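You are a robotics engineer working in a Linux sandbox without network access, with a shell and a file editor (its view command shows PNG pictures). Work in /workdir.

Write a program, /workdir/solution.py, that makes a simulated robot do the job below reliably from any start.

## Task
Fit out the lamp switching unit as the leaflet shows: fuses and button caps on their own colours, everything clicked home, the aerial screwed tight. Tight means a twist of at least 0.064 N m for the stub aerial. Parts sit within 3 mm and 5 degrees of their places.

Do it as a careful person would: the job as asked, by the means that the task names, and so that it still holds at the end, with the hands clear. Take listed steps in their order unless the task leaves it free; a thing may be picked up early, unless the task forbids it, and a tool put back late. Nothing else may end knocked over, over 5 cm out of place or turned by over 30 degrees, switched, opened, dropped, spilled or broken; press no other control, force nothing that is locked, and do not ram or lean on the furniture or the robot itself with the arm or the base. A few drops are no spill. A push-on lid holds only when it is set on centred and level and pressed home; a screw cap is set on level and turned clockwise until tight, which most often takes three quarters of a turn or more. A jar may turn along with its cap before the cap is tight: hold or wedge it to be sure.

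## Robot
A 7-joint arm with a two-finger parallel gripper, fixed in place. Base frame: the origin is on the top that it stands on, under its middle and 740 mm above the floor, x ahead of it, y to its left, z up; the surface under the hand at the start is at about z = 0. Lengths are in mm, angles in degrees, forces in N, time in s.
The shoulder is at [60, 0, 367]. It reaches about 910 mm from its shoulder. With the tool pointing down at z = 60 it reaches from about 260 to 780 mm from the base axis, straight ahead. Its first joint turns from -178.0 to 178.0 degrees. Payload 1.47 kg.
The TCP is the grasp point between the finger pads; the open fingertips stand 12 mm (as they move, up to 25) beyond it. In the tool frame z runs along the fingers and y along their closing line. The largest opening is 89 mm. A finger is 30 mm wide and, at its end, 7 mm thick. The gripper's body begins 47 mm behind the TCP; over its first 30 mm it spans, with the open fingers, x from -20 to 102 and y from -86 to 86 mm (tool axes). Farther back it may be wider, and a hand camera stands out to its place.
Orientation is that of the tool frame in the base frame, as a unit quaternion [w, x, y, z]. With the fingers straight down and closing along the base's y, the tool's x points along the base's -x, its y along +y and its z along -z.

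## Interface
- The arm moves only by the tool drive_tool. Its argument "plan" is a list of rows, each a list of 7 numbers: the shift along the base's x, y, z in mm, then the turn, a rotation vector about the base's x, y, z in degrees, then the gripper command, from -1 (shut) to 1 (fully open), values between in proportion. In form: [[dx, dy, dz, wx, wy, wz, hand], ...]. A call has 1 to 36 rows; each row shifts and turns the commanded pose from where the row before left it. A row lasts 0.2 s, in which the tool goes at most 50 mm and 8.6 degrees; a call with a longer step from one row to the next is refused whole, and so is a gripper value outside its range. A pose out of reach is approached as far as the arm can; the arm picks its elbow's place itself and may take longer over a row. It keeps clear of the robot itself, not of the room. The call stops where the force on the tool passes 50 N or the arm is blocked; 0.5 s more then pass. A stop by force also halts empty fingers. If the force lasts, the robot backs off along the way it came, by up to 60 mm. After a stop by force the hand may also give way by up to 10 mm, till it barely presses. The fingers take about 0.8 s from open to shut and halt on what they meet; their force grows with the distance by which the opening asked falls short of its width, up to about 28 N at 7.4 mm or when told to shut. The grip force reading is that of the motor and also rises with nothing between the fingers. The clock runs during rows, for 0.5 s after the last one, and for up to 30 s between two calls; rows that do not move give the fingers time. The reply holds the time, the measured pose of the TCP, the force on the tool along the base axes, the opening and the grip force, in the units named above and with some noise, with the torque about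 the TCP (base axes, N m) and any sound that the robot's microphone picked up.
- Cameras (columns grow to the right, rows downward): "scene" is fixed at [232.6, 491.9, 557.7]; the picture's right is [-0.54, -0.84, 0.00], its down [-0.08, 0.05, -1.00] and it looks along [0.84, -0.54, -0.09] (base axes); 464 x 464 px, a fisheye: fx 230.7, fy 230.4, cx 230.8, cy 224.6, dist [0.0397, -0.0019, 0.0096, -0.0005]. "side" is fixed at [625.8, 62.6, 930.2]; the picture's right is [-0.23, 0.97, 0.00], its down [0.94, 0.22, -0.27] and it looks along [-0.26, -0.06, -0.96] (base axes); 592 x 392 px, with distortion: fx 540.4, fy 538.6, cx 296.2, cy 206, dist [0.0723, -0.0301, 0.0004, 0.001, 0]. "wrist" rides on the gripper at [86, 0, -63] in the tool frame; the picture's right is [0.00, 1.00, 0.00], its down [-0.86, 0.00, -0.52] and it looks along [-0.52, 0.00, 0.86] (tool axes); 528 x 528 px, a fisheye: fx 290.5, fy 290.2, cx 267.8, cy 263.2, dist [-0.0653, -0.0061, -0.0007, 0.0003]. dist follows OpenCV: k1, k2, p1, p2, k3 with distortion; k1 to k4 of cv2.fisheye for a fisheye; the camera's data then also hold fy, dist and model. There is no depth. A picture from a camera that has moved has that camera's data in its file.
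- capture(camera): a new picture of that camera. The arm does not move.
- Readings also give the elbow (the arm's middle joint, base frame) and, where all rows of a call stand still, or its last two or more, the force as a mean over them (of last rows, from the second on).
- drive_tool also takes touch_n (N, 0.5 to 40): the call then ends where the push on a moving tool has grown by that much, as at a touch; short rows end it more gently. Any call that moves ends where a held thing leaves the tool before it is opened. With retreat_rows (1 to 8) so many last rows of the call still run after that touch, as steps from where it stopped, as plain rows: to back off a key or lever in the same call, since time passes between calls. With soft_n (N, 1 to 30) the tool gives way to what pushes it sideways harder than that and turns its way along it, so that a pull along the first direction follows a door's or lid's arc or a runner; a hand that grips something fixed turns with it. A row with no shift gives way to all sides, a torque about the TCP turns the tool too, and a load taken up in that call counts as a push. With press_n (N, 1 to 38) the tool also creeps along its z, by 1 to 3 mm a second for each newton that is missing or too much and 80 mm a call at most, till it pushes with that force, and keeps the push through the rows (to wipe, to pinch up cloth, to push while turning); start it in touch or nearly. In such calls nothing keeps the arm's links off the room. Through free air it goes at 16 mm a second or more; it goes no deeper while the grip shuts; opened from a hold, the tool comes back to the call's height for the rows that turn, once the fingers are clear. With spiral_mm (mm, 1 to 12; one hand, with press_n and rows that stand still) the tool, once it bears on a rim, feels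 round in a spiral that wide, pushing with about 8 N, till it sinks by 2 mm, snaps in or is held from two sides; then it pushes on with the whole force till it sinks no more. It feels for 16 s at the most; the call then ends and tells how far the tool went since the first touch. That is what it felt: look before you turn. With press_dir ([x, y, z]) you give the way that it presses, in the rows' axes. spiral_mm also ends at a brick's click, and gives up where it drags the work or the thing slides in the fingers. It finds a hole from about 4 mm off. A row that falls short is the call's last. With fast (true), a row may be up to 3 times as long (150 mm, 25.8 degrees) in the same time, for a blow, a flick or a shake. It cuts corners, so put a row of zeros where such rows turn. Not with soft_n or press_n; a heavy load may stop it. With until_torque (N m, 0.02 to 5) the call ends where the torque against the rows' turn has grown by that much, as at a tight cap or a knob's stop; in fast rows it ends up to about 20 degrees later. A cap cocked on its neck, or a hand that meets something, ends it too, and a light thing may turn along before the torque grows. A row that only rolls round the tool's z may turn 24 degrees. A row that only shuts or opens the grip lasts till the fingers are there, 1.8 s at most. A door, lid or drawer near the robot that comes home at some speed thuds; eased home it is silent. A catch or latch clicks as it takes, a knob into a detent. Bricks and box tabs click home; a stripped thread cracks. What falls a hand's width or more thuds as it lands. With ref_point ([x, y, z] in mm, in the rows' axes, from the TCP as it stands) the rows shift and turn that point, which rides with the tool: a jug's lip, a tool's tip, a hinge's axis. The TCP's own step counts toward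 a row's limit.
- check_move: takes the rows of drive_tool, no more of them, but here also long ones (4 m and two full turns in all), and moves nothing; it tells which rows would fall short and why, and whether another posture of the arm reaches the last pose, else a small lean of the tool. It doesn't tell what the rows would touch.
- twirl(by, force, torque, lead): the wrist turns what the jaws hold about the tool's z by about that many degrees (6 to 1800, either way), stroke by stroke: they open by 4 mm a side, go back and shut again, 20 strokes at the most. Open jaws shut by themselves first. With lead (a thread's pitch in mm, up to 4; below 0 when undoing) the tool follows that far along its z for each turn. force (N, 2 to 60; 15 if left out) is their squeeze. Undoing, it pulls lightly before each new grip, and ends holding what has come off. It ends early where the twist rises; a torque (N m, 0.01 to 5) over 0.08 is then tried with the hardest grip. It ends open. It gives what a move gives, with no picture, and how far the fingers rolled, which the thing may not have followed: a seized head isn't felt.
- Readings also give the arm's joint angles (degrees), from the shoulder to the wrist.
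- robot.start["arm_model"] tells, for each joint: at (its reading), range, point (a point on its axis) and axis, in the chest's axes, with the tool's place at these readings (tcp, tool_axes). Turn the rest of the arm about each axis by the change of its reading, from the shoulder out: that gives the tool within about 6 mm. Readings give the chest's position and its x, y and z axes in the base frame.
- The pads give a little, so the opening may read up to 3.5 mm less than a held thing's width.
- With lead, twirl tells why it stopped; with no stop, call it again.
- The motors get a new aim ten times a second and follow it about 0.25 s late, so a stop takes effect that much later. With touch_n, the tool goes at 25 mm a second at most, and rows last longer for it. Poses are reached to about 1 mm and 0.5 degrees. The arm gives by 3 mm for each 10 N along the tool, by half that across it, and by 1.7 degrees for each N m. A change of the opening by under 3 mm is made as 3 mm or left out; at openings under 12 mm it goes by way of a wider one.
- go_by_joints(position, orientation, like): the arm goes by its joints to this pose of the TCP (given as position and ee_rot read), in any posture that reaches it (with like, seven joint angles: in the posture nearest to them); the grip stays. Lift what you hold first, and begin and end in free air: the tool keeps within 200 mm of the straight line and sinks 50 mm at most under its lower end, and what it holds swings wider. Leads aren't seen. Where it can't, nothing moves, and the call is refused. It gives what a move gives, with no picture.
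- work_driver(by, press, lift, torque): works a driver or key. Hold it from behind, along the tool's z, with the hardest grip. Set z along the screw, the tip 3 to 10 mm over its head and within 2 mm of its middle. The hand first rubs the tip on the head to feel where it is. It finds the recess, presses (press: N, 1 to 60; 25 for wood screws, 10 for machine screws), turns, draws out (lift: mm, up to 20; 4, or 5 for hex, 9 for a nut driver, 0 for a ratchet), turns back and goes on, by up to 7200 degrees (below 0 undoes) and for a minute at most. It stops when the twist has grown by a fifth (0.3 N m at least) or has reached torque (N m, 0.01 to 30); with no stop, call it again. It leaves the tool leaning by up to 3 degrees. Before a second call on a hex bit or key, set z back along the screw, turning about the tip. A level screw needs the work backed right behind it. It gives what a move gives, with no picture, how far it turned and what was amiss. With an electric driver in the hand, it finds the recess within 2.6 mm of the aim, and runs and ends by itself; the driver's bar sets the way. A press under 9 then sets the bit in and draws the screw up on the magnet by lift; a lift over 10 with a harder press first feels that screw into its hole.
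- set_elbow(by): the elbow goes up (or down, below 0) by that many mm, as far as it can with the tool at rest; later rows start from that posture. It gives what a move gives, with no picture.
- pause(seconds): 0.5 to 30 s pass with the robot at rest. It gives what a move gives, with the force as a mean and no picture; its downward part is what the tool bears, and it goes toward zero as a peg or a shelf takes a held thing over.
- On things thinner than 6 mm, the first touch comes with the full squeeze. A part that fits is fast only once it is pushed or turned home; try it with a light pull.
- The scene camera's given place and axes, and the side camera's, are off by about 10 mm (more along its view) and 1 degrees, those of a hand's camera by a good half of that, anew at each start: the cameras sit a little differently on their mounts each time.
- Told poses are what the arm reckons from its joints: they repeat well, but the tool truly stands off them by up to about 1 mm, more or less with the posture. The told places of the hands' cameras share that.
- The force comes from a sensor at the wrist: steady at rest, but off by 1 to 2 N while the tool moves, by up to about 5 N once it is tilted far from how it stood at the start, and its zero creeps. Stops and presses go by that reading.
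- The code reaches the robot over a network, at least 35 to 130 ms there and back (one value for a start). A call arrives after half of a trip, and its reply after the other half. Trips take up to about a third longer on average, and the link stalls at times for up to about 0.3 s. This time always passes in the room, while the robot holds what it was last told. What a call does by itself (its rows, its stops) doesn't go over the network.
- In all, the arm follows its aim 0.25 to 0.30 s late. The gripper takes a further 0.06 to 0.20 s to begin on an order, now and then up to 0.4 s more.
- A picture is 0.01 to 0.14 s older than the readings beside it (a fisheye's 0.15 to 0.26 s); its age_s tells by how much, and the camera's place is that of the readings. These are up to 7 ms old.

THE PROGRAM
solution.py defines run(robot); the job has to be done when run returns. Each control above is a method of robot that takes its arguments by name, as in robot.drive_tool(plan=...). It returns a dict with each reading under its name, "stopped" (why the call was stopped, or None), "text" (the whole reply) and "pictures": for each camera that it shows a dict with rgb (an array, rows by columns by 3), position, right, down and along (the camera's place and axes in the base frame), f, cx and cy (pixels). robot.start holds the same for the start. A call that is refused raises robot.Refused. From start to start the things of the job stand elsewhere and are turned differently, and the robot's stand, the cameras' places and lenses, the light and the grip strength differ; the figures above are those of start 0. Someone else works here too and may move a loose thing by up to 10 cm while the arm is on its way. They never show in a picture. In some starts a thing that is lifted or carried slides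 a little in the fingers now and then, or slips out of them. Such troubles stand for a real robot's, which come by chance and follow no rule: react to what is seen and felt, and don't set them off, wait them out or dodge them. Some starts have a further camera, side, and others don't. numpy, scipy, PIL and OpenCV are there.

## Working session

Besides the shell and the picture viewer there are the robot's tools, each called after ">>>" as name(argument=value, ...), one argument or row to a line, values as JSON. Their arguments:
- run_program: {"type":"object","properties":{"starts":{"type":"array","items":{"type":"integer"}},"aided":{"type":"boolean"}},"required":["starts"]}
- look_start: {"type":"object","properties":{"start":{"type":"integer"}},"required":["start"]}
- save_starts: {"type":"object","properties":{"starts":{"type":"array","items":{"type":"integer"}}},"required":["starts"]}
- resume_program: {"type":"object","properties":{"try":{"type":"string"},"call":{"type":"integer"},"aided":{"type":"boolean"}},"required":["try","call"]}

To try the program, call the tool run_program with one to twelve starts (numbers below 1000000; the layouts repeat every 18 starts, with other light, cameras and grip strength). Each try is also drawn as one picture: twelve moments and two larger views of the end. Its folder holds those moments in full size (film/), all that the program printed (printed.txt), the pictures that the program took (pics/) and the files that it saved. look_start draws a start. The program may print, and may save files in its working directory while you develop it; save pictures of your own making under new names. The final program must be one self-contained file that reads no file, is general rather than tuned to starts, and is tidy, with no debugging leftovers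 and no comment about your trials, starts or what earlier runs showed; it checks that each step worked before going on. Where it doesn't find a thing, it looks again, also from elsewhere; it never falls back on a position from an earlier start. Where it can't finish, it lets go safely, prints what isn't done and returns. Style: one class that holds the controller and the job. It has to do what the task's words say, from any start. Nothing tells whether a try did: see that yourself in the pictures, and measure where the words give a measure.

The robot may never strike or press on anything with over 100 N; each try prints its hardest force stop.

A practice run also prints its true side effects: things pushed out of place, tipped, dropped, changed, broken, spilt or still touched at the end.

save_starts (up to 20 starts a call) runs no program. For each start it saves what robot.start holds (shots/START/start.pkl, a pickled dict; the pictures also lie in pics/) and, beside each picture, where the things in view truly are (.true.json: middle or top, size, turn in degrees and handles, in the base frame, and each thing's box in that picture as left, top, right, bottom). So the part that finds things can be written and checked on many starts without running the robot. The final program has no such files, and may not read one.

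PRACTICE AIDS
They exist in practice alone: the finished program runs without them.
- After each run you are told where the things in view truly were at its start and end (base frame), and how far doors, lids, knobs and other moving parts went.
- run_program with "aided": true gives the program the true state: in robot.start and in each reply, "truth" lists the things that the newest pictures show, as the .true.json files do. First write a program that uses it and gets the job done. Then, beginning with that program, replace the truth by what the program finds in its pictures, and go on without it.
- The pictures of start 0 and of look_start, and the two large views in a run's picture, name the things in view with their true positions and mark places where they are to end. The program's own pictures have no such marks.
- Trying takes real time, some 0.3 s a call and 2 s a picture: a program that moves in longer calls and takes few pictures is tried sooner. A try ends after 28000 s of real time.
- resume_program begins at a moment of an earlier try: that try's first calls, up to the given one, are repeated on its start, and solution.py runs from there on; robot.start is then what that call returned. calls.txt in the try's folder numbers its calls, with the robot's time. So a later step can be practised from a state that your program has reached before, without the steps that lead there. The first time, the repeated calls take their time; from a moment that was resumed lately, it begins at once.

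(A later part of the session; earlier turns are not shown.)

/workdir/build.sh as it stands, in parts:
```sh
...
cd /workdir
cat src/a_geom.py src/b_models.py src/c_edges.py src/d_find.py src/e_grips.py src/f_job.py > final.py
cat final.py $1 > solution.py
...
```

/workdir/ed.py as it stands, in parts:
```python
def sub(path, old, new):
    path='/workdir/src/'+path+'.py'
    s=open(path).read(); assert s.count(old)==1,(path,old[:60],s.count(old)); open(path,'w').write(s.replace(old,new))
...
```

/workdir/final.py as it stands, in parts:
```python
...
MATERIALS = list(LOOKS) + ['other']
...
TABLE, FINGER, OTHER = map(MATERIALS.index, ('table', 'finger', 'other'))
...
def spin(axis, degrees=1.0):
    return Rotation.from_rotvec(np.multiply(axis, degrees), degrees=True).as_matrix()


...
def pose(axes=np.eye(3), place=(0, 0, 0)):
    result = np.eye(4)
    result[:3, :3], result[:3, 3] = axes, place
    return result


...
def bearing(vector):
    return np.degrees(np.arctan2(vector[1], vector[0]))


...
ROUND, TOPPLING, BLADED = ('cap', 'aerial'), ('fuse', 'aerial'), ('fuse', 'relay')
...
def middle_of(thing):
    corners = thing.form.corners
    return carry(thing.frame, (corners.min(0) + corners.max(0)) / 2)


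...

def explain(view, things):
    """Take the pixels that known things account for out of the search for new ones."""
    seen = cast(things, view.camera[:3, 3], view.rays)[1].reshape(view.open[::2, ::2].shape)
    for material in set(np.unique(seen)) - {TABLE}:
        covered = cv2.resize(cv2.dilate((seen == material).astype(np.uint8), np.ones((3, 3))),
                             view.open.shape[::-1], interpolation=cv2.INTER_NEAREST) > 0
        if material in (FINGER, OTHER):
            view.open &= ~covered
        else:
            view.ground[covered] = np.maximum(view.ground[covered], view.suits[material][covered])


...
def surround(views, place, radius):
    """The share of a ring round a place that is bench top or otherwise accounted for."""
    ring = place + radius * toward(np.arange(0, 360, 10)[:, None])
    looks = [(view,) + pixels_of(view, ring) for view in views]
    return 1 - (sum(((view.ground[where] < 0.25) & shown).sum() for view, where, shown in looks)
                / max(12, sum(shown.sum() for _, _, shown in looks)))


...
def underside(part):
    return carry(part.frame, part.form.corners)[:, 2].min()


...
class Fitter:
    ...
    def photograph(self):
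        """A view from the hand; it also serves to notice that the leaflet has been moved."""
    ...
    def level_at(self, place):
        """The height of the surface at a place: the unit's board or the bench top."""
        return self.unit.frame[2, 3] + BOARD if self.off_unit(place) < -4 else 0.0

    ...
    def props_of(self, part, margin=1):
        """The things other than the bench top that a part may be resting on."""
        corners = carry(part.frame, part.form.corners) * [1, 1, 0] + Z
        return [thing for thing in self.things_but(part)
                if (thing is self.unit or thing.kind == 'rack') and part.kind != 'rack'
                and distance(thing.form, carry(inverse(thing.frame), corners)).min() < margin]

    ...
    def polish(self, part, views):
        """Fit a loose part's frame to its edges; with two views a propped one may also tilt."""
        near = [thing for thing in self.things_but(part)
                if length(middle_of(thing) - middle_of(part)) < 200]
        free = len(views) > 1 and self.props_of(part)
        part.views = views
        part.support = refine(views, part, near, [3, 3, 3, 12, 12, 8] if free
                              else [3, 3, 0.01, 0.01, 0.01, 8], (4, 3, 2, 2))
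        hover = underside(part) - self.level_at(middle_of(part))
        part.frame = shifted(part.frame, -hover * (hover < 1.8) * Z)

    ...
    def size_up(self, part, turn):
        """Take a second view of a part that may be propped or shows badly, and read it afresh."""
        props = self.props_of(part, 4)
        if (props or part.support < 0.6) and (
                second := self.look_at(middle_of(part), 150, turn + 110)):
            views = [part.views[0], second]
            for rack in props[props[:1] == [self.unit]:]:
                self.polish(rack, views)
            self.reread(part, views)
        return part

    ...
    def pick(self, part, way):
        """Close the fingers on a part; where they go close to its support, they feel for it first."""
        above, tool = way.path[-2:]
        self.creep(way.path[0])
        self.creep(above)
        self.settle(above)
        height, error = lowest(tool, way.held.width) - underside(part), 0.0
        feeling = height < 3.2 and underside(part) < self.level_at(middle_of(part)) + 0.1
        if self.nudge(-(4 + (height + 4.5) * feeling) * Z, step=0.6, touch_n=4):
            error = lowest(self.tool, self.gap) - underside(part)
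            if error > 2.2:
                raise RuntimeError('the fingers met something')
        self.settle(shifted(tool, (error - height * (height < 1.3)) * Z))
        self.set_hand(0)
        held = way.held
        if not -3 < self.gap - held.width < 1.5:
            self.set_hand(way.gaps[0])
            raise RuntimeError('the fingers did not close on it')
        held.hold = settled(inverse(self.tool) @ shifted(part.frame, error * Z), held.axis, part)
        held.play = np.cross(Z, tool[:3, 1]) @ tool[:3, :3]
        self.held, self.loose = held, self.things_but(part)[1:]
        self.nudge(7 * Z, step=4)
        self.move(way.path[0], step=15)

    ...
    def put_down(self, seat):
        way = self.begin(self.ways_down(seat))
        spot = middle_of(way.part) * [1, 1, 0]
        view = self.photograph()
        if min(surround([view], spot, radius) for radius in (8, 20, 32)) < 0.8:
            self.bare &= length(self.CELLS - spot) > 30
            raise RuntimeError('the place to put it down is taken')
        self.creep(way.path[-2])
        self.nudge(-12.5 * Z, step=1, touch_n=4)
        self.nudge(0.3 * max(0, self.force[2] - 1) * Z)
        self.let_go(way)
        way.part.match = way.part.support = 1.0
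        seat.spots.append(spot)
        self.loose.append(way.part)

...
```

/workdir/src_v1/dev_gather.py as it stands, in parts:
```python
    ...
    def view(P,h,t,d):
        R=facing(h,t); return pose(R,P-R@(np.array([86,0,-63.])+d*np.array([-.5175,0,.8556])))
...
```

```bash
cd /workdir && f() { sed -n $2,$3p runs/037_start$1/log.txt | grep -v "unit True\|trace" | sed -e 's/  */ /g' | cut -c1-260; echo; }; f 64 126 156; f 64 184 208
```

```text
#503 t767/827 gauge pic58 blue relay rise -0.6 fast True ['0.85*0.53', '0.68*0.50', '0.42*0.40', '0.39*0.40', '0.30*0.31'] [('relay', [436.0, -85.0, 26.0], 135.0, 1)]
 pic59 stock: blurel[216.9 100.6 10.5] up[-0. 1. -0.] m0.50 s0.94 | blurel[314.4 75.5 10.5] up[-0. 1. 0.] m0.25 s0.52
#507 t772/831 FOUND blurel[216.9 100.6 10.5] up[-0. 1. -0.] m0.50 s0.94 [('relay', [217.0, 100.0, 11.0], -27.0, 90)]
blue relay: it is not where it was
 pic62 stock: blurel[314.8 75.5 10.5] up[-0. 1. 0.] m0.53 s0.69 | blurel[217.7 101.1 10.5] up[ 0. 1. -0.] m0.44 s0.94
#516 t787/846 FOUND blurel[314.8 75.5 10.5] up[-0. 1. 0.] m0.53 s0.69 [('relay', [314.0, 75.0, 11.0], 139.0, 90)]
#520 t794/852 pick pic63 blurel[315. 75.5 10.5] up[-0. 1. 0.] m0.57 s0.66 direct tot4.9 [330. 92. 29.] h-131 t53 gap40 q [ 56. 42. -25. 113. 0. 79. 159.]
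 gap 28.1 hold-planned [ 0. -0.2 -0. ] [ 0.2 -0. -0.2]
 inhand sup0.47 shift [-0.1 0.3] True mid [ 476.2 -126.2 41.9] moved [-0. 0. 0.2] [('relay', [476.0, -126.0, 41.0], 135.0, 0)]
#538 t825/879 insert blue relay [ 464. -139. 56.] h-135 t-37 lean [0. 0.6] short 0 q [-30. 27. 0. 135. 81. 36. 30.]
 #556 drive_tool heard: snap
 push 1.6:0.1 2.8:-0.2 4.3:1.9 4.6:3.1 5.1:4.1 5.3:5.7 5.6:6.9 6.2:9.7 6.2:9.7 7.1:10.5 7.5:12.1 8.1:13.6 8.5:15.4 10.8:10.0 11.5:13.4 side [-0.1 -1.4] F [-0.5 -1.1]
 in: tool-mouth [-0.3 -0.8 -8. ] unit z 0.9 fast True
#568 t861/932 gauge pic66 blue relay rise -1.1 fast True ['0.79*0.62', '0.55*0.58', '0.37*0.49', '0.29*0.43', '0.27*0.37'] [('relay', [477.0, -126.0, 26.0], 135.0, 0)]
 pic67 stock: blurel[217.2 100.2 10.5] up[-0. 1. -0.] m0.48 s0.95
#572 t867/938 FOUND blurel[217.2 100.2 10.5] up[-0. 1. -0.] m0.48 s0.95 [('relay', [217.0, 100.0, 11.0], -27.0, 90)]
blue relay: it is not where it was
 pic70 stock: blurel[217.5 100.5 10.5] up[ 0. 1. -0.] m0.52 s0.94
#582 t882/954 FOUND blurel[217.5 100.5 10.5] up[ 0. 1. -0.] m0.52 s0.94 [('relay', [217.0, 100.0, 11.0], -27.0, 90)]
#585 t888/961 pick pic71 blurel[217.2 99.8 10.5] up[ 0. 1. -0.] m0.24 s0.67 CARRY tot2.0 [219. 104. 29.] h63 t-24 gap40 q [ 22. 2. 19. 163. -14. 39. -8.]
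 gap 28.1 hold-planned [ 0. 0. -0.] [-0.7 -0. -0.6]

 in: tool-mouth [-0.2 -0.2 -6. ] unit z 0.1 fast True
#718 t1092/1234 gauge pic82 red radio rise 0.2 fast True ['0.78*0.75', '0.78*0.75', '0.78*0.75', '0.78*0.75'] [('radio board', [515.0, -246.0, 14.0], -45.0, 0)]
 pic83 stock: braaer[ 653.8 -271.7 6. ] up[-0. 1. -0.1] m0.50 s0.68
#724 t1100/1244 FOUND braaer[ 653.5 -271.7 6.7] up[ 0.5 0.9 -0. ] m0.52 s0.71 propped [('stub aerial', [654.0, -272.0, 6.0], -157.0, 94)]
brass aerial: it lies too near something else
 pic87 stock: braaer[ 652.9 -272.5 6. ] up[ 0. 1. -0.1] m0.49 s0.53
#738 t1120/1269 FOUND braaer[ 652.3 -272.7 6.1] up[ 0.5 0.9 -0.1] m0.50 s0.61 propped [('stub aerial', [654.0, -272.0, 6.0], -157.0, 94)]
brass aerial: it lies too near something else
 pic91 stock: braaer[ 654.1 -273. 6. ] up[ 0. 1. -0.1] m0.51 s0.61
#754 t1148/1300 FOUND braaer[ 653.4 -272.3 6. ] up[-0.4 0.9 -0.1] m0.53 s0.67 propped [('stub aerial', [654.0, -272.0, 6.0], -157.0, 94)]
brass aerial: it lies too near something else
 pic95 stock: braaer[ 653.9 -272.6 6. ] up[-0. 1. -0.1] m0.60 s0.63
#770 t1174/1328 FOUND braaer[ 653.1 -272.4 6.8] up[ 0.1 1. -0. ] m0.55 s0.68 propped [('stub aerial', [654.0, -272.0, 6.0], -157.0, 94)]
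#774 t1181/1336 pick pic97 braaer[ 652.7 -272.7 7.9] up[ 0.2 1. -0.1] m0.60 s0.66 direct tot3.0 [ 647. -272. 29.] h23 t57 gap25 q [ -48. 70. -2. 71. -102. -54. 49.]
 gap 12.8 hold-planned [ 0. -0. -0.] [ 0.2 -0. -0.8]
```

```bash
cd /workdir && sed -n 682,692p runs/037_start65/calls.txt | cut -c1-400; ls runs/037_start65 | head -30; sed -n 148,160p runs/037_start54/log.txt | cut -c1-200;  sed -n 128,138p runs/037_start56/log.txt | cut -c1-200; sed -n 26,36p runs/037_start65/log.txt | cut -c1-200
```

```text
682 1052.0 s go_by_joints
683 1052.1 s capture
684 1055.3 s drive_tool
685 1055.4 s capture
686 1057.0 s drive_tool
687 1058.3 s drive_tool
688 1059.7 s drive_tool
689 1061.9 s go_by_joints
690 1063.3 s drive_tool
691 1063.4 s capture
692 1065.2 s go_by_joints
calls.txt
film
film.png
hops.pkl
log.txt
pics
printed.txt
shots.pkl
solution.py
state_100.pkl
state_123.pkl
state_144.pkl
state_152.pkl
state_171.pkl
state_210.pkl
state_22.pkl
state_232.pkl
state_260.pkl
state_278.pkl
state_307.pkl
state_325.pkl
state_357.pkl
state_376.pkl
state_409.pkl
state_41.pkl
state_428.pkl
state_436.pkl
state_456.pkl
state_48.pkl
state_491.pkl
      pic66 stock: redrad[ 665.8 -149.9    6. ] up[0. 0. 1.] m0.50 s0.97
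#568 t825/922 FOUND redrad[ 665.8 -149.9    6. ] up[0. 0. 1.] m0.50 s0.97  [('radio board', [665.0, -149.0, 6.0], -42.0, 0)]
#572 t831/928 pick pic67 redrad[ 664.6 -148.3    6. ] up[0. 0. 1.] m0.43 s0.85 direct tot8.1 [ 665. -148.   27.] h137 t-0 gap45 q [ -16.   48.    2.   87.   -2.   45. -151.]
      trace [-0.4 0.2 4.1]g44.8F[-0. 1. 0.] [-0.4 0.2 4.2]g44.8F[-0. 1. 0.] [0.4 -0.1 4.2]g44.8F[-0. 1. 0.] [0.4 -0.1 4.2]g44.8F[-0. 1. 0.] [0.2 0. -0.5]g44.8F[-0. 1. 0.] [0.5 -0.2 0.5]g44.8F[-1. 1. 0
      gap 40.0 hold-planned [-0.  0. -0.] [ 0.2 -0.   0.5]
   #585 go_by_joints stopped: the held thing left the tool; the commanded pose is now the measured one
red radio: it slipped out of the fingers
      pic68 unit True sup0.81 agree0.44 [-1.5 -0.2  0.9] 0.27
#587 t854/949 follow unit True [ 310.3 -137.7   47.8]
      pic69 unit True sup0.77 agree0.52 [ 0.9 -3.3 -0.2] -0.10
      pic69 stock: redrad[ 547.2 -123.8    6. ] up[-0.  0.  1.] m0.45 s0.97 | braaer[ 503.7 -254.7    6. ] up[ 0.   1.  -0.1] m0.51 s0.96
#590 t858/954 search pic69 [ 543. -118.  176.] h-12 t20
      pic70 stock: redrad[ 547.7 -123.7    6. ] up[-0.  0.  1.] m0.40 s0.84 | braaer[ 503.8 -254.3    6. ] up[ 0.   1.  -0.1] m0.45 s0.92
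#507 t763/858 pick pic59 blurel[273.3 -97.4  10.5] up[-0.  1.  0.] m0.52 s0.82 direct tot5.7 [270. -75.  29.] h-81 t53 gap40 q [ 86.  20. -49. 167. -53.  41. 169.]
      trace [0.5 -0.6 4.2]g40.0F[-0. 0. 0.] [-0.3 0.  4.1]g40.0F[-1. 0. 0.] [0. 0.4 3.9]g40.0F[-0. 0. 0.] [0.6 -0.1 3.9]g40.0F[-0. 0. 0.] [0. -0.2 -1.9]g40.0F[-0. 0. 1.] [0. -0.1 0.4]g40.0F[-0. 0. 0.]
      gap 28.2 hold-planned [ 0.  -0.1 -0. ] [-0.5 -0.  -0. ]
   #520 go_by_joints stopped: the held thing left the tool; the commanded pose is now the measured one
blue relay: it slipped out of the fingers
      pic60 unit True sup0.83 agree0.47 [-0.6  0.9 -0.2] -0.03
#525 t792/878 follow unit True [ 352.5 -267.4 -130.5]
      pic61 stock: blurel[217.1  -4.3  10.5] up[0. 1. 0.] m0.31 s0.81
#529 t797/883 FOUND blurel[217.1  -4.3  10.5] up[0. 1. 0.] m0.31 s0.81  [('relay', [219.0, -4.0, 11.0], 35.0, 90)]
#533 t804/890 pick pic62 blurel[219.   -4.4  10.5] up[0. 1. 0.] m0.40 s0.90 direct tot4.1 [232. -23.  29.] h125 t53 gap40 q [ -60.   26.   24.  142.    8.   64. -165.]
      trace [0.2 0.6 4.1]g39.7F[-0. 0. -0.] [0.6 -1.  4. ]g39.7F[0. 0. -0.] [0.4 0.7 4. ]g39.7F[-0. 0. -0.] [-0.3 -0.1 3.7]g39.7F[-0. 0. -0.] [0. -0.2 -2. ]g39.7F[-0. 0. 0.] [-0.1 -0.2 -0.1]g39.7F[-0.
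#106 t177/231 FOUND redfus[ 762.4 -187.8    2.6] up[-0.  1.  0.] m0.47 s0.76  [('red fuse', [762.0, -192.0, 3.0], -52.0, 90)]
#110 t184/242 pick pic21 redfus[ 762.5 -191.6    2.6] up[-0.  1.  0.] m0.57 s0.69 CARRY tot3.4 [ 766. -189.   28.] h38 t12 gap31 q [-18.  65.   0.  56.  12.  52. -62.]
   #120 drive_tool stopped in row 6: the held thing left the tool; the commanded pose is now the measured one
      trace [0.1 0.2 4. ]g31.2F[0. 0. 0.] [0.1 0.1 4.1]g31.2F[0. 0. 0.] [0.1 0. -0.1]g31.2F[-0. 0. 1.] [0.3 0. 0. ]g31.2F[0. 0. 1.] [0.4 -0.1 0. ]g31.2F[0. -0. 0.] [-0.7 0.  0.9]g31.2F[0. 0. 0.] [-0.6
red fuse: it slipped out of the fingers
      pic22 unit True sup0.81 agree0.52 [ 0.4 -0.2 -0.4] -0.06
#123 t206/264 follow unit True [ 371.1 -153.1   46.1]
      pic23 stock: redfus[ 750.  -125.     2.6] up[0. 1. 0.] m0.46 s0.66 | blucap[ 601.2 -120.5    6.5] up[ 0. -0.  1.] m0.57 s1.00 | redrad[ 560.2 -429.     6. ] up[0. 0. 1.] m0.28 s0.82 | whicap[ 38
#127 t211/270 search pic23 [ 753. -189.  177.] h-14 t20
      pic24 stock: redfus[ 748.4 -124.7    2.6] up[0. 1. 0.] m0.46 s0.79
#129 t213/273 FOUND redfus[ 748.4 -124.7    2.6] up[0. 1. 0.] m0.46 s0.79  [('red fuse', [749.0, -125.0, 3.0], 63.0, 90)]
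```

```bash
cd /workdir && cat src/a_geom.py src/b_models.py src/c_edges.py
```

```text
"""Fit out the lamp switching unit: fuses, button caps, relays, radio board, aerial.

All lengths are in mm, angles in degrees and poses are 4 x 4 matrices. Things are modelled as
sets of convex solids, which serve both to find them in the wrist camera's pictures and to keep
the arm clear of them.
"""
import itertools
from contextlib import suppress
from functools import lru_cache
from operator import itemgetter
from types import SimpleNamespace as Record

import cv2
import numpy as np
from scipy.spatial.transform import Rotation

X, Y, Z = np.eye(3)

# Per material: its usual colour; the ends of the stretch of chroma (red less green, blue less
# the two) that it covers from washed out to full; the scatter across it; its range of log light.
LOOKS = dict(
    table=((80, 107, 141), (-0.066, 0.12), (-0.088, 0.158), 0.014, (-1.4, 0.5)),
    green=((35, 90, 55), (-0.07, 0), (-0.38, -0.025), 0.025, (-1.8, 0.4)),
    black=((24, 24, 28), (0, 0), (-0.025, 0.085), 0.028, (-4, -0.75)),
    socket=((24, 24, 28), (0, 0), (-0.025, 0.085), 0.35, (-4, -0.7)),
    finger=((28, 29, 33), (0, 0), (-0.025, 0.085), 0.028, (-4, -0.75)),
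    blue=((35, 75, 185), (-0.075, 0.23), (-0.15, 0.52), 0.028, (-1.8, 0.6)),
    white=((205, 205, 210), (0, 0), (-0.022, 0.055), 0.018, (-0.15, 1.5)),
    orange=((200, 95, 40), (0.12, -0.115), (0.39, -0.39), 0.028, (-1.6, 0.6)),
    purple=((115, 55, 165), (0.045, 0.095), (0.2, 0.34), 0.025, (-1.8, 0.7)),
    red=((180, 35, 42), (0.11, -0.045), (0.68, -0.31), 0.025, (-1.8, 0.7)),
    yellow=((205, 180, 45), (0.02, -0.12), (0.078, -0.46), 0.02, (-1.2, 0.9)),
    brass=((160, 125, 45), (0.03, -0.1), (0.135, -0.43), 0.028, (-1.8, 0.7)),
    grey=((150, 150, 156), (0, 0), (-0.025, 0.055), 0.018, (-0.9, 1.5)),
    metal=((140, 140, 146), (0, 0), (-0.02, 0.05), 0.025, (-0.5, 1.5)),
    rack=((85, 85, 92), (0, 0), (-0.025, 0.06), 0.018, (-2.5, 0.6)))
MATERIALS = list(LOOKS) + ['other']
PALETTE = np.array([look[0] for look in LOOKS.values()] + [(0, 0, 0)], float)
TABLE, FINGER, OTHER = map(MATERIALS.index, ('table', 'finger', 'other'))


# ---------------------------------------------------------------- poses

def spin(axis, degrees=1.0):
    return Rotation.from_rotvec(np.multiply(axis, degrees), degrees=True).as_matrix()


def turn_between(start, end):
    """Rotation vector, in the outer axes, that takes one pose's orientation to another's."""
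    return Rotation.from_matrix(end[:3, :3] @ start[:3, :3].T).as_rotvec(degrees=True)


def pose(axes=np.eye(3), place=(0, 0, 0)):
    result = np.eye(4)
    result[:3, :3], result[:3, 3] = axes, place
    return result


def shifted(frame, shift):
    return pose(frame[:3, :3], frame[:3, 3] + shift)


def inverse(frame):
    return pose(frame[:3, :3].T, -frame[:3, :3].T @ frame[:3, 3])


def carry(frame, points):
    return np.asarray(points, float) @ np.swapaxes(frame[..., :3, :3], -1, -2) + (
        frame[:3, 3] if frame.ndim == 2 else frame[..., None, :3, 3])


def twist(six):
    return pose(spin(six[3:]), six[:3])


def length(vectors):
    return np.linalg.norm(vectors, axis=-1)


def unit_length(vectors):
    return vectors / (length(vectors)[..., None] + 1e-12)


def bearing(vector):
    return np.degrees(np.arctan2(vector[1], vector[0]))


def toward(heading):
    return spin(Z, heading) @ X


def facing(heading, tilt):
    """Tool axes with the camera's side toward heading, raised by tilt from pointing down."""
    return spin(Z, heading) @ spin(Y, -tilt) @ np.diag([1.0, -1.0, -1.0])


# ---------------------------------------------------------------- convex solids

def prism(material, outline, low, high, at=(0, 0), taper=1.0):
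    outline = np.asarray(outline, float)
    rings = [np.c_[outline * scale + at, np.full(len(outline), z)]
             for scale, z in ((1.0, low), (taper, high))]
    return material, np.vstack(rings)


def block(material, width, depth, low, high, at=(0, 0)):
    outline = np.array([[1, -1], [1, 1], [-1, 1], [-1, -1]]) * [width / 2, depth / 2]
    return prism(material, outline, low, high, at)


def span(material, xs, ys, zs):
    return block(material, np.ptp(xs), np.ptp(ys), min(zs), max(zs), (np.mean(xs), np.mean(ys)))


def drum(material, diameter, low, high, at=(0, 0), taper=1.0, sides=24):
    angles = np.arange(sides) * 2 * np.pi / sides
    return prism(material, np.c_[np.cos(angles), np.sin(angles)] * diameter / 2, low, high, at,
                 taper)


def moved(solid, frame):
    return solid[0], carry(frame, solid[1])


def shape(solids, step=2.0):
    """Face planes, edges and evenly spread surface samples of a set of convex solids."""
    normals, centres, firsts, edges, samples = [], [], [], [], []
    for index, (_, corners) in enumerate(solids):
        n, first = len(corners) // 2, len(normals)
        firsts.append(first)
        faces = [corners[:n][::-1], corners[n:]]
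        for i in range(n):
            j = (i + 1) % n
            faces.append(corners[[i, j, n + j, n + i]])
            edges += [(corners[i], corners[j], first, first + 2 + i, index),
                      (corners[n + i], corners[n + j], first + 1, first + 2 + i, index),
                      (corners[j], corners[n + j], first + 2 + i, first + 2 + j, index)]
        for face in faces:
            middle = face.mean(0)
            here, there = face - middle, np.roll(face, -1, 0) - middle
            areas = length(np.cross(here, there)) / 2
            normals.append(unit_length(np.cross(here, there).sum(0)))
            centres.append(middle)
            count = max(1, round(areas.sum() / step ** 2))
            order = np.arange(count) + 0.5
            sector = order / count * len(face)
            k, part = sector.astype(int), (sector % 1)[:, None]
            reach = np.sqrt((order * 0.618034 + 0.19) % 1)[:, None] * (count > 1)
            points = middle + reach * (here[k] * (1 - part) + there[k] * part)
            samples += [(p, normals[-1], areas.sum() / count, index) for p in points]
    form = Record(solids=solids, materials=np.array([MATERIALS.index(s[0]) for s in solids]),
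                  normals=np.array(normals), centres=np.array(centres), firsts=firsts,
                  levels=np.sum(np.multiply(normals, centres), 1),
                  faces=[slice(a, b) for a, b in zip(firsts, firsts[1:] + [None])],
                  corners=np.vstack([s[1] for s in solids]),
                  edges=[np.array(column) for column in zip(*edges)])
    samples = [np.array(column) for column in zip(*samples)]
    bare = distance(form, samples[0] + 0.02 * samples[1]) > 0
    form.points, form.outward, form.areas, form.owner = (column[bare] for column in samples)
    return form


def distance(form, points):
    """Distance of points from a shape; below zero inside, and a little short off its edges."""
    heights = points @ form.normals.T - form.levels
    return np.maximum.reduceat(heights, form.firsts, axis=-1).min(-1)


def outline_points(solids, step):
    """Points along all edges of the solids, and a coarser scatter over their faces."""
    form = shape(solids, 1.5 * step)
    along = [np.linspace(a, b, int(length(b - a) / step) + 2) for a, b in zip(*form.edges[:2])]
    return np.unique(np.round(np.vstack(along + [form.points]), 1), axis=0)


def cast(scene, origin, rays):
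    """Range and material of the first solid that each ray meets among the scene's things."""
    ranges = np.full(len(rays), np.inf)
    materials = np.full(len(rays), TABLE)
    for thing in scene:
        form, eye = thing.form, carry(inverse(thing.frame), origin)
        local = rays @ thing.frame[:3, :3]
        gaps = form.levels - form.normals @ eye
        for (material, corners), faces in zip(form.solids, form.faces):
            sights = unit_length(corners - eye)
            ahead = unit_length(sights.sum(0))
            cone = (sights @ ahead).min()
            near = np.flatnonzero(local @ ahead >= (cone if cone > 0 else -1))
            slopes = form.normals[faces] @ local[near].T
            crossings = gaps[faces, None] / np.where(slopes == 0, 1e-12, slopes)
            enter = np.where(slopes < 0, crossings, 0).max(0)
            leave = np.where(slopes >= 0, crossings, ranges[near]).min(0)
            hit = (enter > 0) & (enter < np.minimum(leave, ranges[near]))
            ranges[near[hit]], materials[near[hit]] = enter[hit], MATERIALS.index(material)
    return ranges, materials


# ---------------------------------------------------------------- what things look like

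FUSE_COLOURS = ('purple', 'red', 'yellow')
CAP_COLOURS = ('blue', 'white', 'orange')
COLUMNS = (-82.0, -24.0, 34.0)
FUSE_ROW, CAP_ROW, RELAY_ROW = -9.0, -45.0, 32.0
RADIO_AT, JACK_AT = (88.0, -25.0), (88.0, 45.0)
BOARD = 8.0

# Per kind of part: the height of its underside when home and as it first meets its socket; how
# much of it the fingers leave free, and what may be added to that; their height over the bench
# and their lean where it is picked up lying; how far short of home it may be let go, and at what
# cost; the push that it is given while held.
FITS = dict(
    fuse=Record(home=7.6, mouth=17.5, free=15.0, spare=(0, 1), lift=0.1, lean=31,
                shorts=((0, 0), (2.8, 6), (4.2, 10)), push=18),
    cap=Record(home=14.5, mouth=20.4, free=4.0, spare=(0, 1.5, 4), lift=2.0, lean=33,
               shorts=((0, 0), (1.5, 3)), push=15),
    relay=Record(home=8.1, mouth=16.0, free=22.5, spare=(0, 1.5, 4), lift=2.5, lean=37,
                 shorts=((0, 0), (3.5, 3)), push=20),
    radio=Record(home=8.3, mouth=14.0, free=3.5, spare=(0, 1.5), lift=2.0, lean=33,
                 shorts=((0, 0), (1.6, 3)), push=22),
    aerial=Record(home=14.4, mouth=21.5, free=15.5, spare=(0, 1.5, 4), lift=2.5, lean=37,
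                  shorts=((3.1, 0),), push=7))
ROUND, TOPPLING, BLADED = ('cap', 'aerial'), ('fuse', 'aerial'), ('fuse', 'relay')


@lru_cache(maxsize=None)
def part_shape(kind, colour):
    """A part upright as it is fitted, the origin in the middle of its underside."""
    if kind == 'fuse':
        solids = [block(colour, 19, 5.1, 6.8, 19.5)]
        solids += [block('metal', 5.1, 0.8, 0, 6.8, (side * 4.7, 0)) for side in (-1, 1)]
    elif kind == 'cap':
        solids = [drum(colour, 20, 0, 13, taper=0.89, sides=32)]
    elif kind == 'relay':
        solids = [block('black', 28, 21, 0, 8.5), block('blue', 28, 21, 8.5, 35)]
    elif kind == 'radio':
        solids = [block('black', 19.5, 31.5, 0, 7), block('red', 24, 40, 7, 8.6),
                  block('metal', 15.4, 16, 8.6, 12, (0, 6.5)),
                  block('black', 7.3, 7.3, 8.6, 9.6, (0, -10.4))]
    elif kind == 'rack':
        solids = [block('rack', 150, 26, 0, 3)]
        solids += [block('rack', 24.7, 10.7, 3, 13, (x, 0)) for x in (-46, 0, 46)]
    else:
        solids = [drum('brass', 14, 0, 9), drum('black', 12.8, 9, 25, taper=0.96),
                  drum('black', 12.3, 25, 52, taper=0.65), drum('black', 8, 52, 54, taper=0.7)]
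    return shape(solids, dict(relay=3, radio=2.5, rack=4).get(kind, 1.8))


@lru_cache(maxsize=None)
def unit_shape(pads=('other',) * 3, discs=('other',) * 3, fitted=()):
    """The unit, its x axis toward the radio's end, with any printed colours and fitted parts."""
    solids = [block('green', 234, 150, 0, BOARD)]
    for side in (-1, 1):
        solids += [block('grey', 243, 2.5, 0, 13.2, (0, side * 78.25)),
                   block('grey', 2.5, 159, 0, 13.2, (side * 120.25, 0)),
                   block('other', 238, 2, 0, BOARD, (0, side * 76)),
                   block('other', 2, 154, 0, BOARD, (side * 118, 0)),
                   block('other', 18, 27, 0, 3, (side * 131, 0))]
    for x, pad, disc in zip(COLUMNS, pads, discs):
        solids += [block(pad, 36, 16.1, BOARD, BOARD + 0.4, (x, FUSE_ROW)),
                   drum(disc, 29.8, BOARD, BOARD + 0.4, (x, CAP_ROW), sides=32),
                   block('socket', 24.7, 10.4, BOARD, 17.5, (x, FUSE_ROW)),
                   block('socket', 33.3, 26.1, BOARD, 15.2, (x, RELAY_ROW)),
                   block('socket', 13.2, 13.2, BOARD, 14.3, (x, CAP_ROW)),
                   drum('other', 7, 14.3, 20, (x, CAP_ROW), sides=8),
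                   block('other', 22, 10, BOARD, 20, (x, 65.5)),
                   block('other', 50, 9, BOARD, BOARD + 0.1, (x, -67.5))]
    solids += [block('socket', 24.8, 36.5, BOARD, 13.3, RADIO_AT),
               drum('other', 10, BOARD, 11, JACK_AT, sides=6),
               drum('brass', 6.2, 11, 19.5, JACK_AT, sides=12)]
    for kind, colour, place in fitted:
        solids += [moved(solid, pose(place=place)) for solid in part_shape(kind, colour).solids]
    return shape(solids, 6.0)


def seats_of(pads, discs):
    """The unit's seats in the leaflet's order; rise is how far a part in one stands above home."""
    rows = (('fuse', pads, FUSE_ROW), ('cap', discs, CAP_ROW), ('relay', ['blue'] * 3, RELAY_ROW))
    seats = [(kind, colour, (x, y)) for kind, colours, y in rows
             for colour, x in zip(colours, COLUMNS)]
    seats += [('radio', 'red', RADIO_AT), ('aerial', 'brass', JACK_AT)]
    return [Record(kind=kind, colour=colour, form=part_shape(kind, colour), rise=None, fast=False,
                   place=at + (FITS[kind].home,), doubted=[], tried=[], spots=[], presses=0)
            for kind, colour, at in seats]


def fingertip(gap):
    """How far the fingertips stand beyond the TCP at an opening."""
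    return np.sqrt(55 ** 2 - (gap / 2 - 9) ** 2) - 30.04


def finger_solids(gap):
    solids = []
    for side in (-1, 1):
        for material, half, corner, ys, (front, back) in (
                ('finger', 15, 2, (0, 2), (1.2, 32)), ('finger', 16, 2.3, (2, 7), (0.2, 32)),
                ('finger', 8, 0.1, (7, 13.8), (11, 40)), ('other', 15, 0.1, (0, 22), (32, 60)),
                ('other', 11, 0.1, (0, 43), (48, 85))):
            tip, root = fingertip(gap) - front, fingertip(gap) - back
            profile = [(half, root), (half, tip - corner), (half - corner, tip),
                       (corner - half, tip), (-half, tip - corner), (-half, root)]
            solids.append(moved(prism(material, profile, *sorted(side * (gap / 2 + np.array(ys)))),
                                pose(spin(X, 90))))
    return solids


BODY_SOLIDS = [span('other', (-32, 33), (-56, 56), (-150, -45)),
               span('other', (-61, -32), (-28, 28), (-125, -81)),
               span('other', (33, 80), (-18, 18), (-150, -85)),
               moved(block('other', 24, 32, -33, 0),
                     pose(spin(Y, -31.2), (86, 0, -70)))]
STAND = shape([span('other', (-135, 136), (-130, 220), (63, 100)),
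               drum('other', 250, 0, 63, sides=20),
               drum('other', 220, 100, 150, sides=12),
               drum('other', 150, 100, 430, (60, 0), sides=12),
               drum('other', 120, 100, 900, (-100, 160), sides=8)], 100)
LEAFLET, LEAFLET_FACE = (
    shape([moved(prism(material, profile, -half, half), pose(np.array([Y, Z, X]).T))], 30)
    for material, profile, half in (('other', [(-100, 0), (102, 0), (54, 273)], 215),
                                    ('white', [(-94, 2), (-93, 2), (56, 266)], 210)))
LEAFLET_FOOT, LEAFLET_SLOPE = np.array([0, -94, 2.0]), unit_length(np.array([0, 150, 264.0]))
DRAWINGS = ((-153, 192), (-51, 192), (51, 192), (153, 192), (-160, 62), (-65, 35), (52, 70),
            (153, 65))


@lru_cache(maxsize=None)
def hand_points(gap):
    """Surface points of the fingers and of the rest of the hand, in the tool's frame."""
    solids = finger_solids(gap)
    return (outline_points([s for s in solids if s[0] == 'finger'], 4),
            outline_points([s for s in solids if s[0] == 'other'] + BODY_SOLIDS, 14))


@lru_cache(maxsize=None)
def hand_shape(gap):
    return shape(finger_solids(gap) + BODY_SOLIDS[:1], 40)


# ---------------------------------------------------------------- the fisheye on the wrist

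def camera_pose(picture):
    axes = np.array([picture['right'], picture['down'], picture['along']], float).T
    return pose(Rotation.from_matrix(axes).as_matrix(), picture['position'])


def make_view(picture, tool, gap, mount):
    """A picture with its lens, the pose of the hand and the corrected pose of the camera."""
    angles = np.linspace(0, 1.3, 600)
    told = camera_pose(picture)
    return Record(raw=np.asarray(picture['rgb'], np.uint8), told=told, camera=told @ mount,
                  focal=np.array([picture['f'], picture['fy']]), angles=angles,
                  centre=np.array([picture['cx'], picture['cy']]),
                  lens=np.append(np.asarray(picture['dist'])[::-1], 1),
                  hand=Record(form=hand_shape(round(gap, 1)), frame=tool), load=[])


def bent(view, angles):
    return angles * np.polyval(view.lens, angles * angles)


def project(view, points):
    local = (points - view.camera[:3, 3]) @ view.camera[:3, :3]
    radius = np.hypot(local[..., 0], local[..., 1]) + 1e-9
    angles = np.minimum(np.arctan2(radius, local[..., 2]), view.angles[-1])
    return local[..., :2] * (bent(view, angles) / radius)[..., None] * view.focal + view.centre


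def rays_through(view, pixels):
    flat = (pixels - view.centre) / view.focal
    angles = np.interp(length(flat), bent(view, view.angles), view.angles)[..., None]
    local = np.concatenate([unit_length(flat) * np.sin(angles), np.cos(angles)], -1)
    return local @ view.camera[:3, :3].T


def on_plane(view, pixels, height):
    rays, eye = rays_through(view, pixels), view.camera[:3, 3]
    return eye + rays * (height - eye[2]) / np.minimum(rays[..., 2:], -1e-3)


def in_frame(view, pixels, border=0):
    size = np.array(view.rgb.shape[1::-1])
    return (((pixels >= border) & (pixels <= size - 1 - border)).all(-1)
            & (length(pixels - view.centre) < 0.52 * size[0] - border))


# ---------------------------------------------------------------- fitting outlines

def outline(view, thing, scene):
    """Points on a thing's visible edges, their normals in the picture and their contrast."""
    form, frame, eye = thing.form, thing.frame, view.camera[:3, 3]
    starts, ends, left, right, owner = form.edges
    front = form.normals @ carry(inverse(frame), eye) > form.levels
    shade = 0.5 + 0.5 * (form.normals @ frame[2, :3]).clip(0)
    crease = front[left] & front[right] & (abs(shade[left] - shade[right]) > 0.3)
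    chosen = np.flatnonzero(((front[left] != front[right]) | crease)
                            & (form.materials[owner] != OTHER))
    starts, ends = carry(frame, starts), carry(frame, ends)
    spans = length(project(view, starts[chosen]) - project(view, ends[chosen]))
    counts = np.clip(np.round(spans / 2.5), 1, 30).astype(int)
    edge, spans = np.repeat(chosen, counts), np.repeat(spans, counts)
    share = np.concatenate([(np.arange(n) + 0.5) / n for n in counts])
    runs, crease, own = (ends - starts)[edge], crease[edge], form.materials[owner[edge]]
    inner, outer = np.where(front[left], [left, right], [right, left])[:, edge]
    points = starts[edge] + share[:, None] * runs
    sights, ranges, pixels = unit_length(points - eye), length(points - eye), project(view, points)

    outward = unit_length(np.cross(sights, runs))
    widths = [((points - carry(frame, form.centres[face])) * outward).sum(1) / ranges * view.focal[0]
              for face in (inner, outer)]
    outward *= np.sign(widths[0])[:, None]
    probes = np.vstack([sights + outward * step / view.focal[0] for step in (-2, -0.3, 0.3, 2.2)])
    met, seen = (column.reshape(4, -1) for column in cast(scene, eye, probes))
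    contrast = (PALETTE[seen[2]] * np.where(crease, shade[outer], 0.8)[:, None]
                - PALETTE[own] * shade[inner, None]) @ (np.eye(3) - 0.2)
    good = ((seen[0] == own) & (seen[1] == own) & (seen[2] == seen[3]) & (seen[2] != OTHER)
            & (met[1:3].min(0) > ranges - 4) & (length(contrast) > 18)
            & ((seen[2] == own) == crease) & (~crease | (np.abs(widths).min(0) > 1.5))
            & ((spans < 12) | (abs(share - 0.5) < 0.5 - 2 / spans.clip(1)))
            & (spans > 0.5) & in_frame(view, pixels, 6))
    normals = unit_length(project(view, points + 1e-3 * runs) - pixels)[:, ::-1] * [1, -1]
    normals *= np.sign((normals * (project(view, points + outward / 10) - pixels)).sum(1))[:, None]
    return Record(points=points[good], pixels=pixels[good], normals=normals[good],
                  contrast=unit_length(contrast[good]), owner=owner[edge][good])


def edge_offsets(view, line, reach):
    """How far, in pixels, the picture's edges lie outside an outline, and how plain they are."""
    steps = np.arange(-reach - 4, reach + 4.01, 0.25)
    places = line.pixels[:, None] + steps[:, None] * line.normals[:, None]
    along = line.normals[:, None, ::-1] * [1, -1]
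    profile = np.mean([cv2.remap(view.rgb, (places + side * along).astype(np.float32), None,
                                 cv2.INTER_LINEAR) for side in (-1, 0, 1)], 0) / 255
    rise = ((profile[:, 8:] - profile[:, :-8]) @ (np.eye(3) - 0.2) * line.contrast[:, None]).sum(2)
    liking = np.exp(-0.5 * (steps[4:-4] / (1.2 * reach)) ** 2) * (abs(steps[4:-4]) <= reach)
    best, rows = (rise * liking).argmax(1) + 4, np.arange(len(rise))
    light = profile[rows[:, None], best[:, None] + np.arange(-9, 10)] ** 2.2
    inner, outer = light[:, :2].mean(1), light[:, -2:].mean(1)
    mixed = ((light.mean(1) - inner) * (outer - inner)).sum(1) / (length(outer - inner) ** 2 + 1e-9)
    fine = (0.5 - mixed) * 19 / 4
    return steps[best] + fine.clip(-2, 2), np.clip(rise[rows, best - 4] / 0.08, 0, 1) * (abs(fine) < 1.3)


def edge_terms(view, thing, scene, reach):
    """An outline with its offsets and their change, per mm, as its points move in the room."""
    line = outline(view, thing, scene)
    line.offsets, line.weights = (edge_offsets(view, line, reach) if len(line.points)
                                  else np.zeros((2, 0)))
    line.slopes = np.stack([((project(view, line.points + 0.01 * axis) - line.pixels)
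                             * line.normals).sum(1) / 0.01 for axis in np.eye(3)], 1)
    return line


def levers(line, frame):
    """Change of the offsets with a shift and turn of the outline along a frame's own axes."""
    turns = np.radians(np.cross(line.points - frame[:3, 3], line.slopes))
    return np.hstack([line.slopes @ frame[:3, :3], turns @ frame[:3, :3]])


def joined(lines):
    return (np.concatenate([line.offsets for line in lines]),
            np.concatenate([line.weights for line in lines]))


def robust_step(slopes, offsets, weights, drift, spread, reach):
    """The step that best meets the offsets, stray ones aside, and the spread of the unknowns."""
    step = np.zeros(len(spread))
    for _ in range(8):
        misses = (offsets - slopes @ step) / max(0.3, reach / 5)
        trust = weights / (1 + misses ** 2) / (0.6 * max(1, reach / 3)) ** 2
        normal = slopes.T @ (slopes * trust[:, None]) + np.diag(1 / np.square(spread))
        step = np.linalg.solve(normal, slopes.T @ (trust * offsets) - drift / np.square(spread))
    return step


def refine(views, thing, others, spread, reaches, axes=np.eye(3)):
    """Fit a thing's frame to its outlines; gives the share of them that the pictures bear out.

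    spread limits the three shifts and three turns along the given axes, about the thing's middle.
    """
    drift, support = np.zeros(6), 0.0
    for reach in reaches:
        lines = [edge_terms(view, thing, [thing, view.hand] + view.load + others, reach)
                 for view in views]
        offsets, weights = joined(lines)
        if len(offsets) < 8:
            return 0.0
        pivot = pose(axes, middle_of(thing))
        slopes = np.vstack([levers(line, pivot) for line in lines])
        step = robust_step(slopes, offsets, weights, drift, spread, reach)
        thing.frame, drift = pivot @ twist(step) @ inverse(pivot) @ thing.frame, drift + step
        support = np.mean(weights * (abs(offsets - slopes @ step) < 1))
    return support


def middle_of(thing):
    corners = thing.form.corners
    return carry(thing.frame, (corners.min(0) + corners.max(0)) / 2)


def calibrate(views, unit, mount, reaches):
    """Fit the camera's mount together with the unit, allowing for the arm's small errors."""
    spread = np.concatenate([[6, 6, 6, 0.7, 0.7, 0.7], [20, 20, 0.5, 0.1, 0.1, 10]]
                            + [[0.4, 0.4, 0.4, 0.06, 0.06, 0.06]] * len(views))
    drift = np.zeros(len(spread))
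    for reach in reaches:
        lines = [edge_terms(view, unit, [unit, view.hand], reach) for view in views]
        slopes = []
        for index, (view, line) in enumerate(zip(views, lines)):
            rows = np.zeros((len(line.points), len(views) + 2, 6))
            rows[:, 0], rows[:, 1] = -levers(line, view.camera), levers(line, unit.frame)
            rows[:, index + 2] = levers(line, view.hand.frame)
            slopes.append(rows.reshape(-1, len(spread)))
        step = robust_step(np.vstack(slopes), *joined(lines), drift, spread, reach)
        mount, unit.frame = mount @ twist(step[:6]), unit.frame @ twist(step[6:12])
        drift[:12] += step[:12]
        for view in views:
            view.camera = view.told @ mount
    return mount
```

```bash
cd /workdir && cat ed.py build.sh && python - <<'E'
from ed import *
f='src/f_job.py'
sub(f,"""        if not -3 < self.gap - held.width < 1.5:
""","""        by_corners = part.kind == 'fuse' and not held.chances
        if not -3 < self.gap - held.width < (7 if by_corners else 1.5):
""")
sub(f,"""        view = self.photograph()
        if min(surround(""","""        view = self.photograph()
        explain(view, view.load, hiding=range(len(MATERIALS)))
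        if min(surround(""")
sub(f,"if (props or part.support < 0.6) and (","if (props or part.support < 0.68) and (")
sub(f,"""        free = len(views) > 1 and self.props_of(part)
        part.views = views
""","""        free = len(views) > 1 and self.props_of(part)
        part.views, across = views, part.frame[:3, 0]
""")
sub(f,"""        hover = underside(part) - self.level_at(middle_of(part))
""","""        if part.kind in ROUND:  # no picture tells how these are turned about their own axis
            part.frame = part.frame @ pose(spin(Z, bearing(across @ part.frame[:3, :3])))
        hover = underside(part) - self.level_at(middle_of(part))
""")
f='src/d_find.py'
sub(f,"def explain(view, things):","def explain(view, things, hiding=(FINGER, OTHER)):")
sub(f,"        if material in (FINGER, OTHER):","        if material in hiding:")
E
./build.sh && awk 'length>100 {print FILENAME":"FNR": "length}' src/[a-f]_*.py; python -m pyflakes final.py 2>&1 | head; wc final.py
```

```text
def sub(path, old, new):
    path='/workdir/src/'+path+'.py'
    s=open(path).read(); assert s.count(old)==1,(path,old[:60],s.count(old)); open(path,'w').write(s.replace(old,new))
def between(path, start, end, new):
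    path='/workdir/src/'+path+'.py'
    s=open(path).read(); assert s.count(start)==1,(start,s.count(start)); a=s.index(start); b=s.index(end,a) if end else len(s); open(path,'w').write(s[:a]+new+s[b:])
#!/bin/sh
# build.sh [tail]  -> solution.py
cd /workdir
cat src/a_geom.py src/b_models.py src/c_edges.py src/d_find.py src/e_grips.py src/f_job.py > final.py
cat final.py $1 > solution.py
python -m py_compile solution.py
src/c_edges.py:72: 101
src/c_edges.py:104: 105
src/d_find.py:38: 105
src/d_find.py:174: 101
src/e_grips.py:43: 102
src/f_job.py:228: 102
src/f_job.py:427: 101
src/f_job.py:450: 103
src/f_job.py:549: 102
src/f_job.py:694: 102
src/f_job.py:741: 102
python3.13: No module named pyflakes
  2042  12133 101411 final.pyTraceback (most recent call last):
  File "<stdin>", line 3, in <module>
  File "/workdir/ed.py", line 3, in sub
    s=open(path).read(); assert s.count(old)==1,(path,old[:60],s.count(old)); open(path,'w').write(s.replace(old,new))
      ~~~~^^^^^^
FileNotFoundError: [Errno 2] No such file or directory: '/workdir/src/src/f_job.py.py'
```

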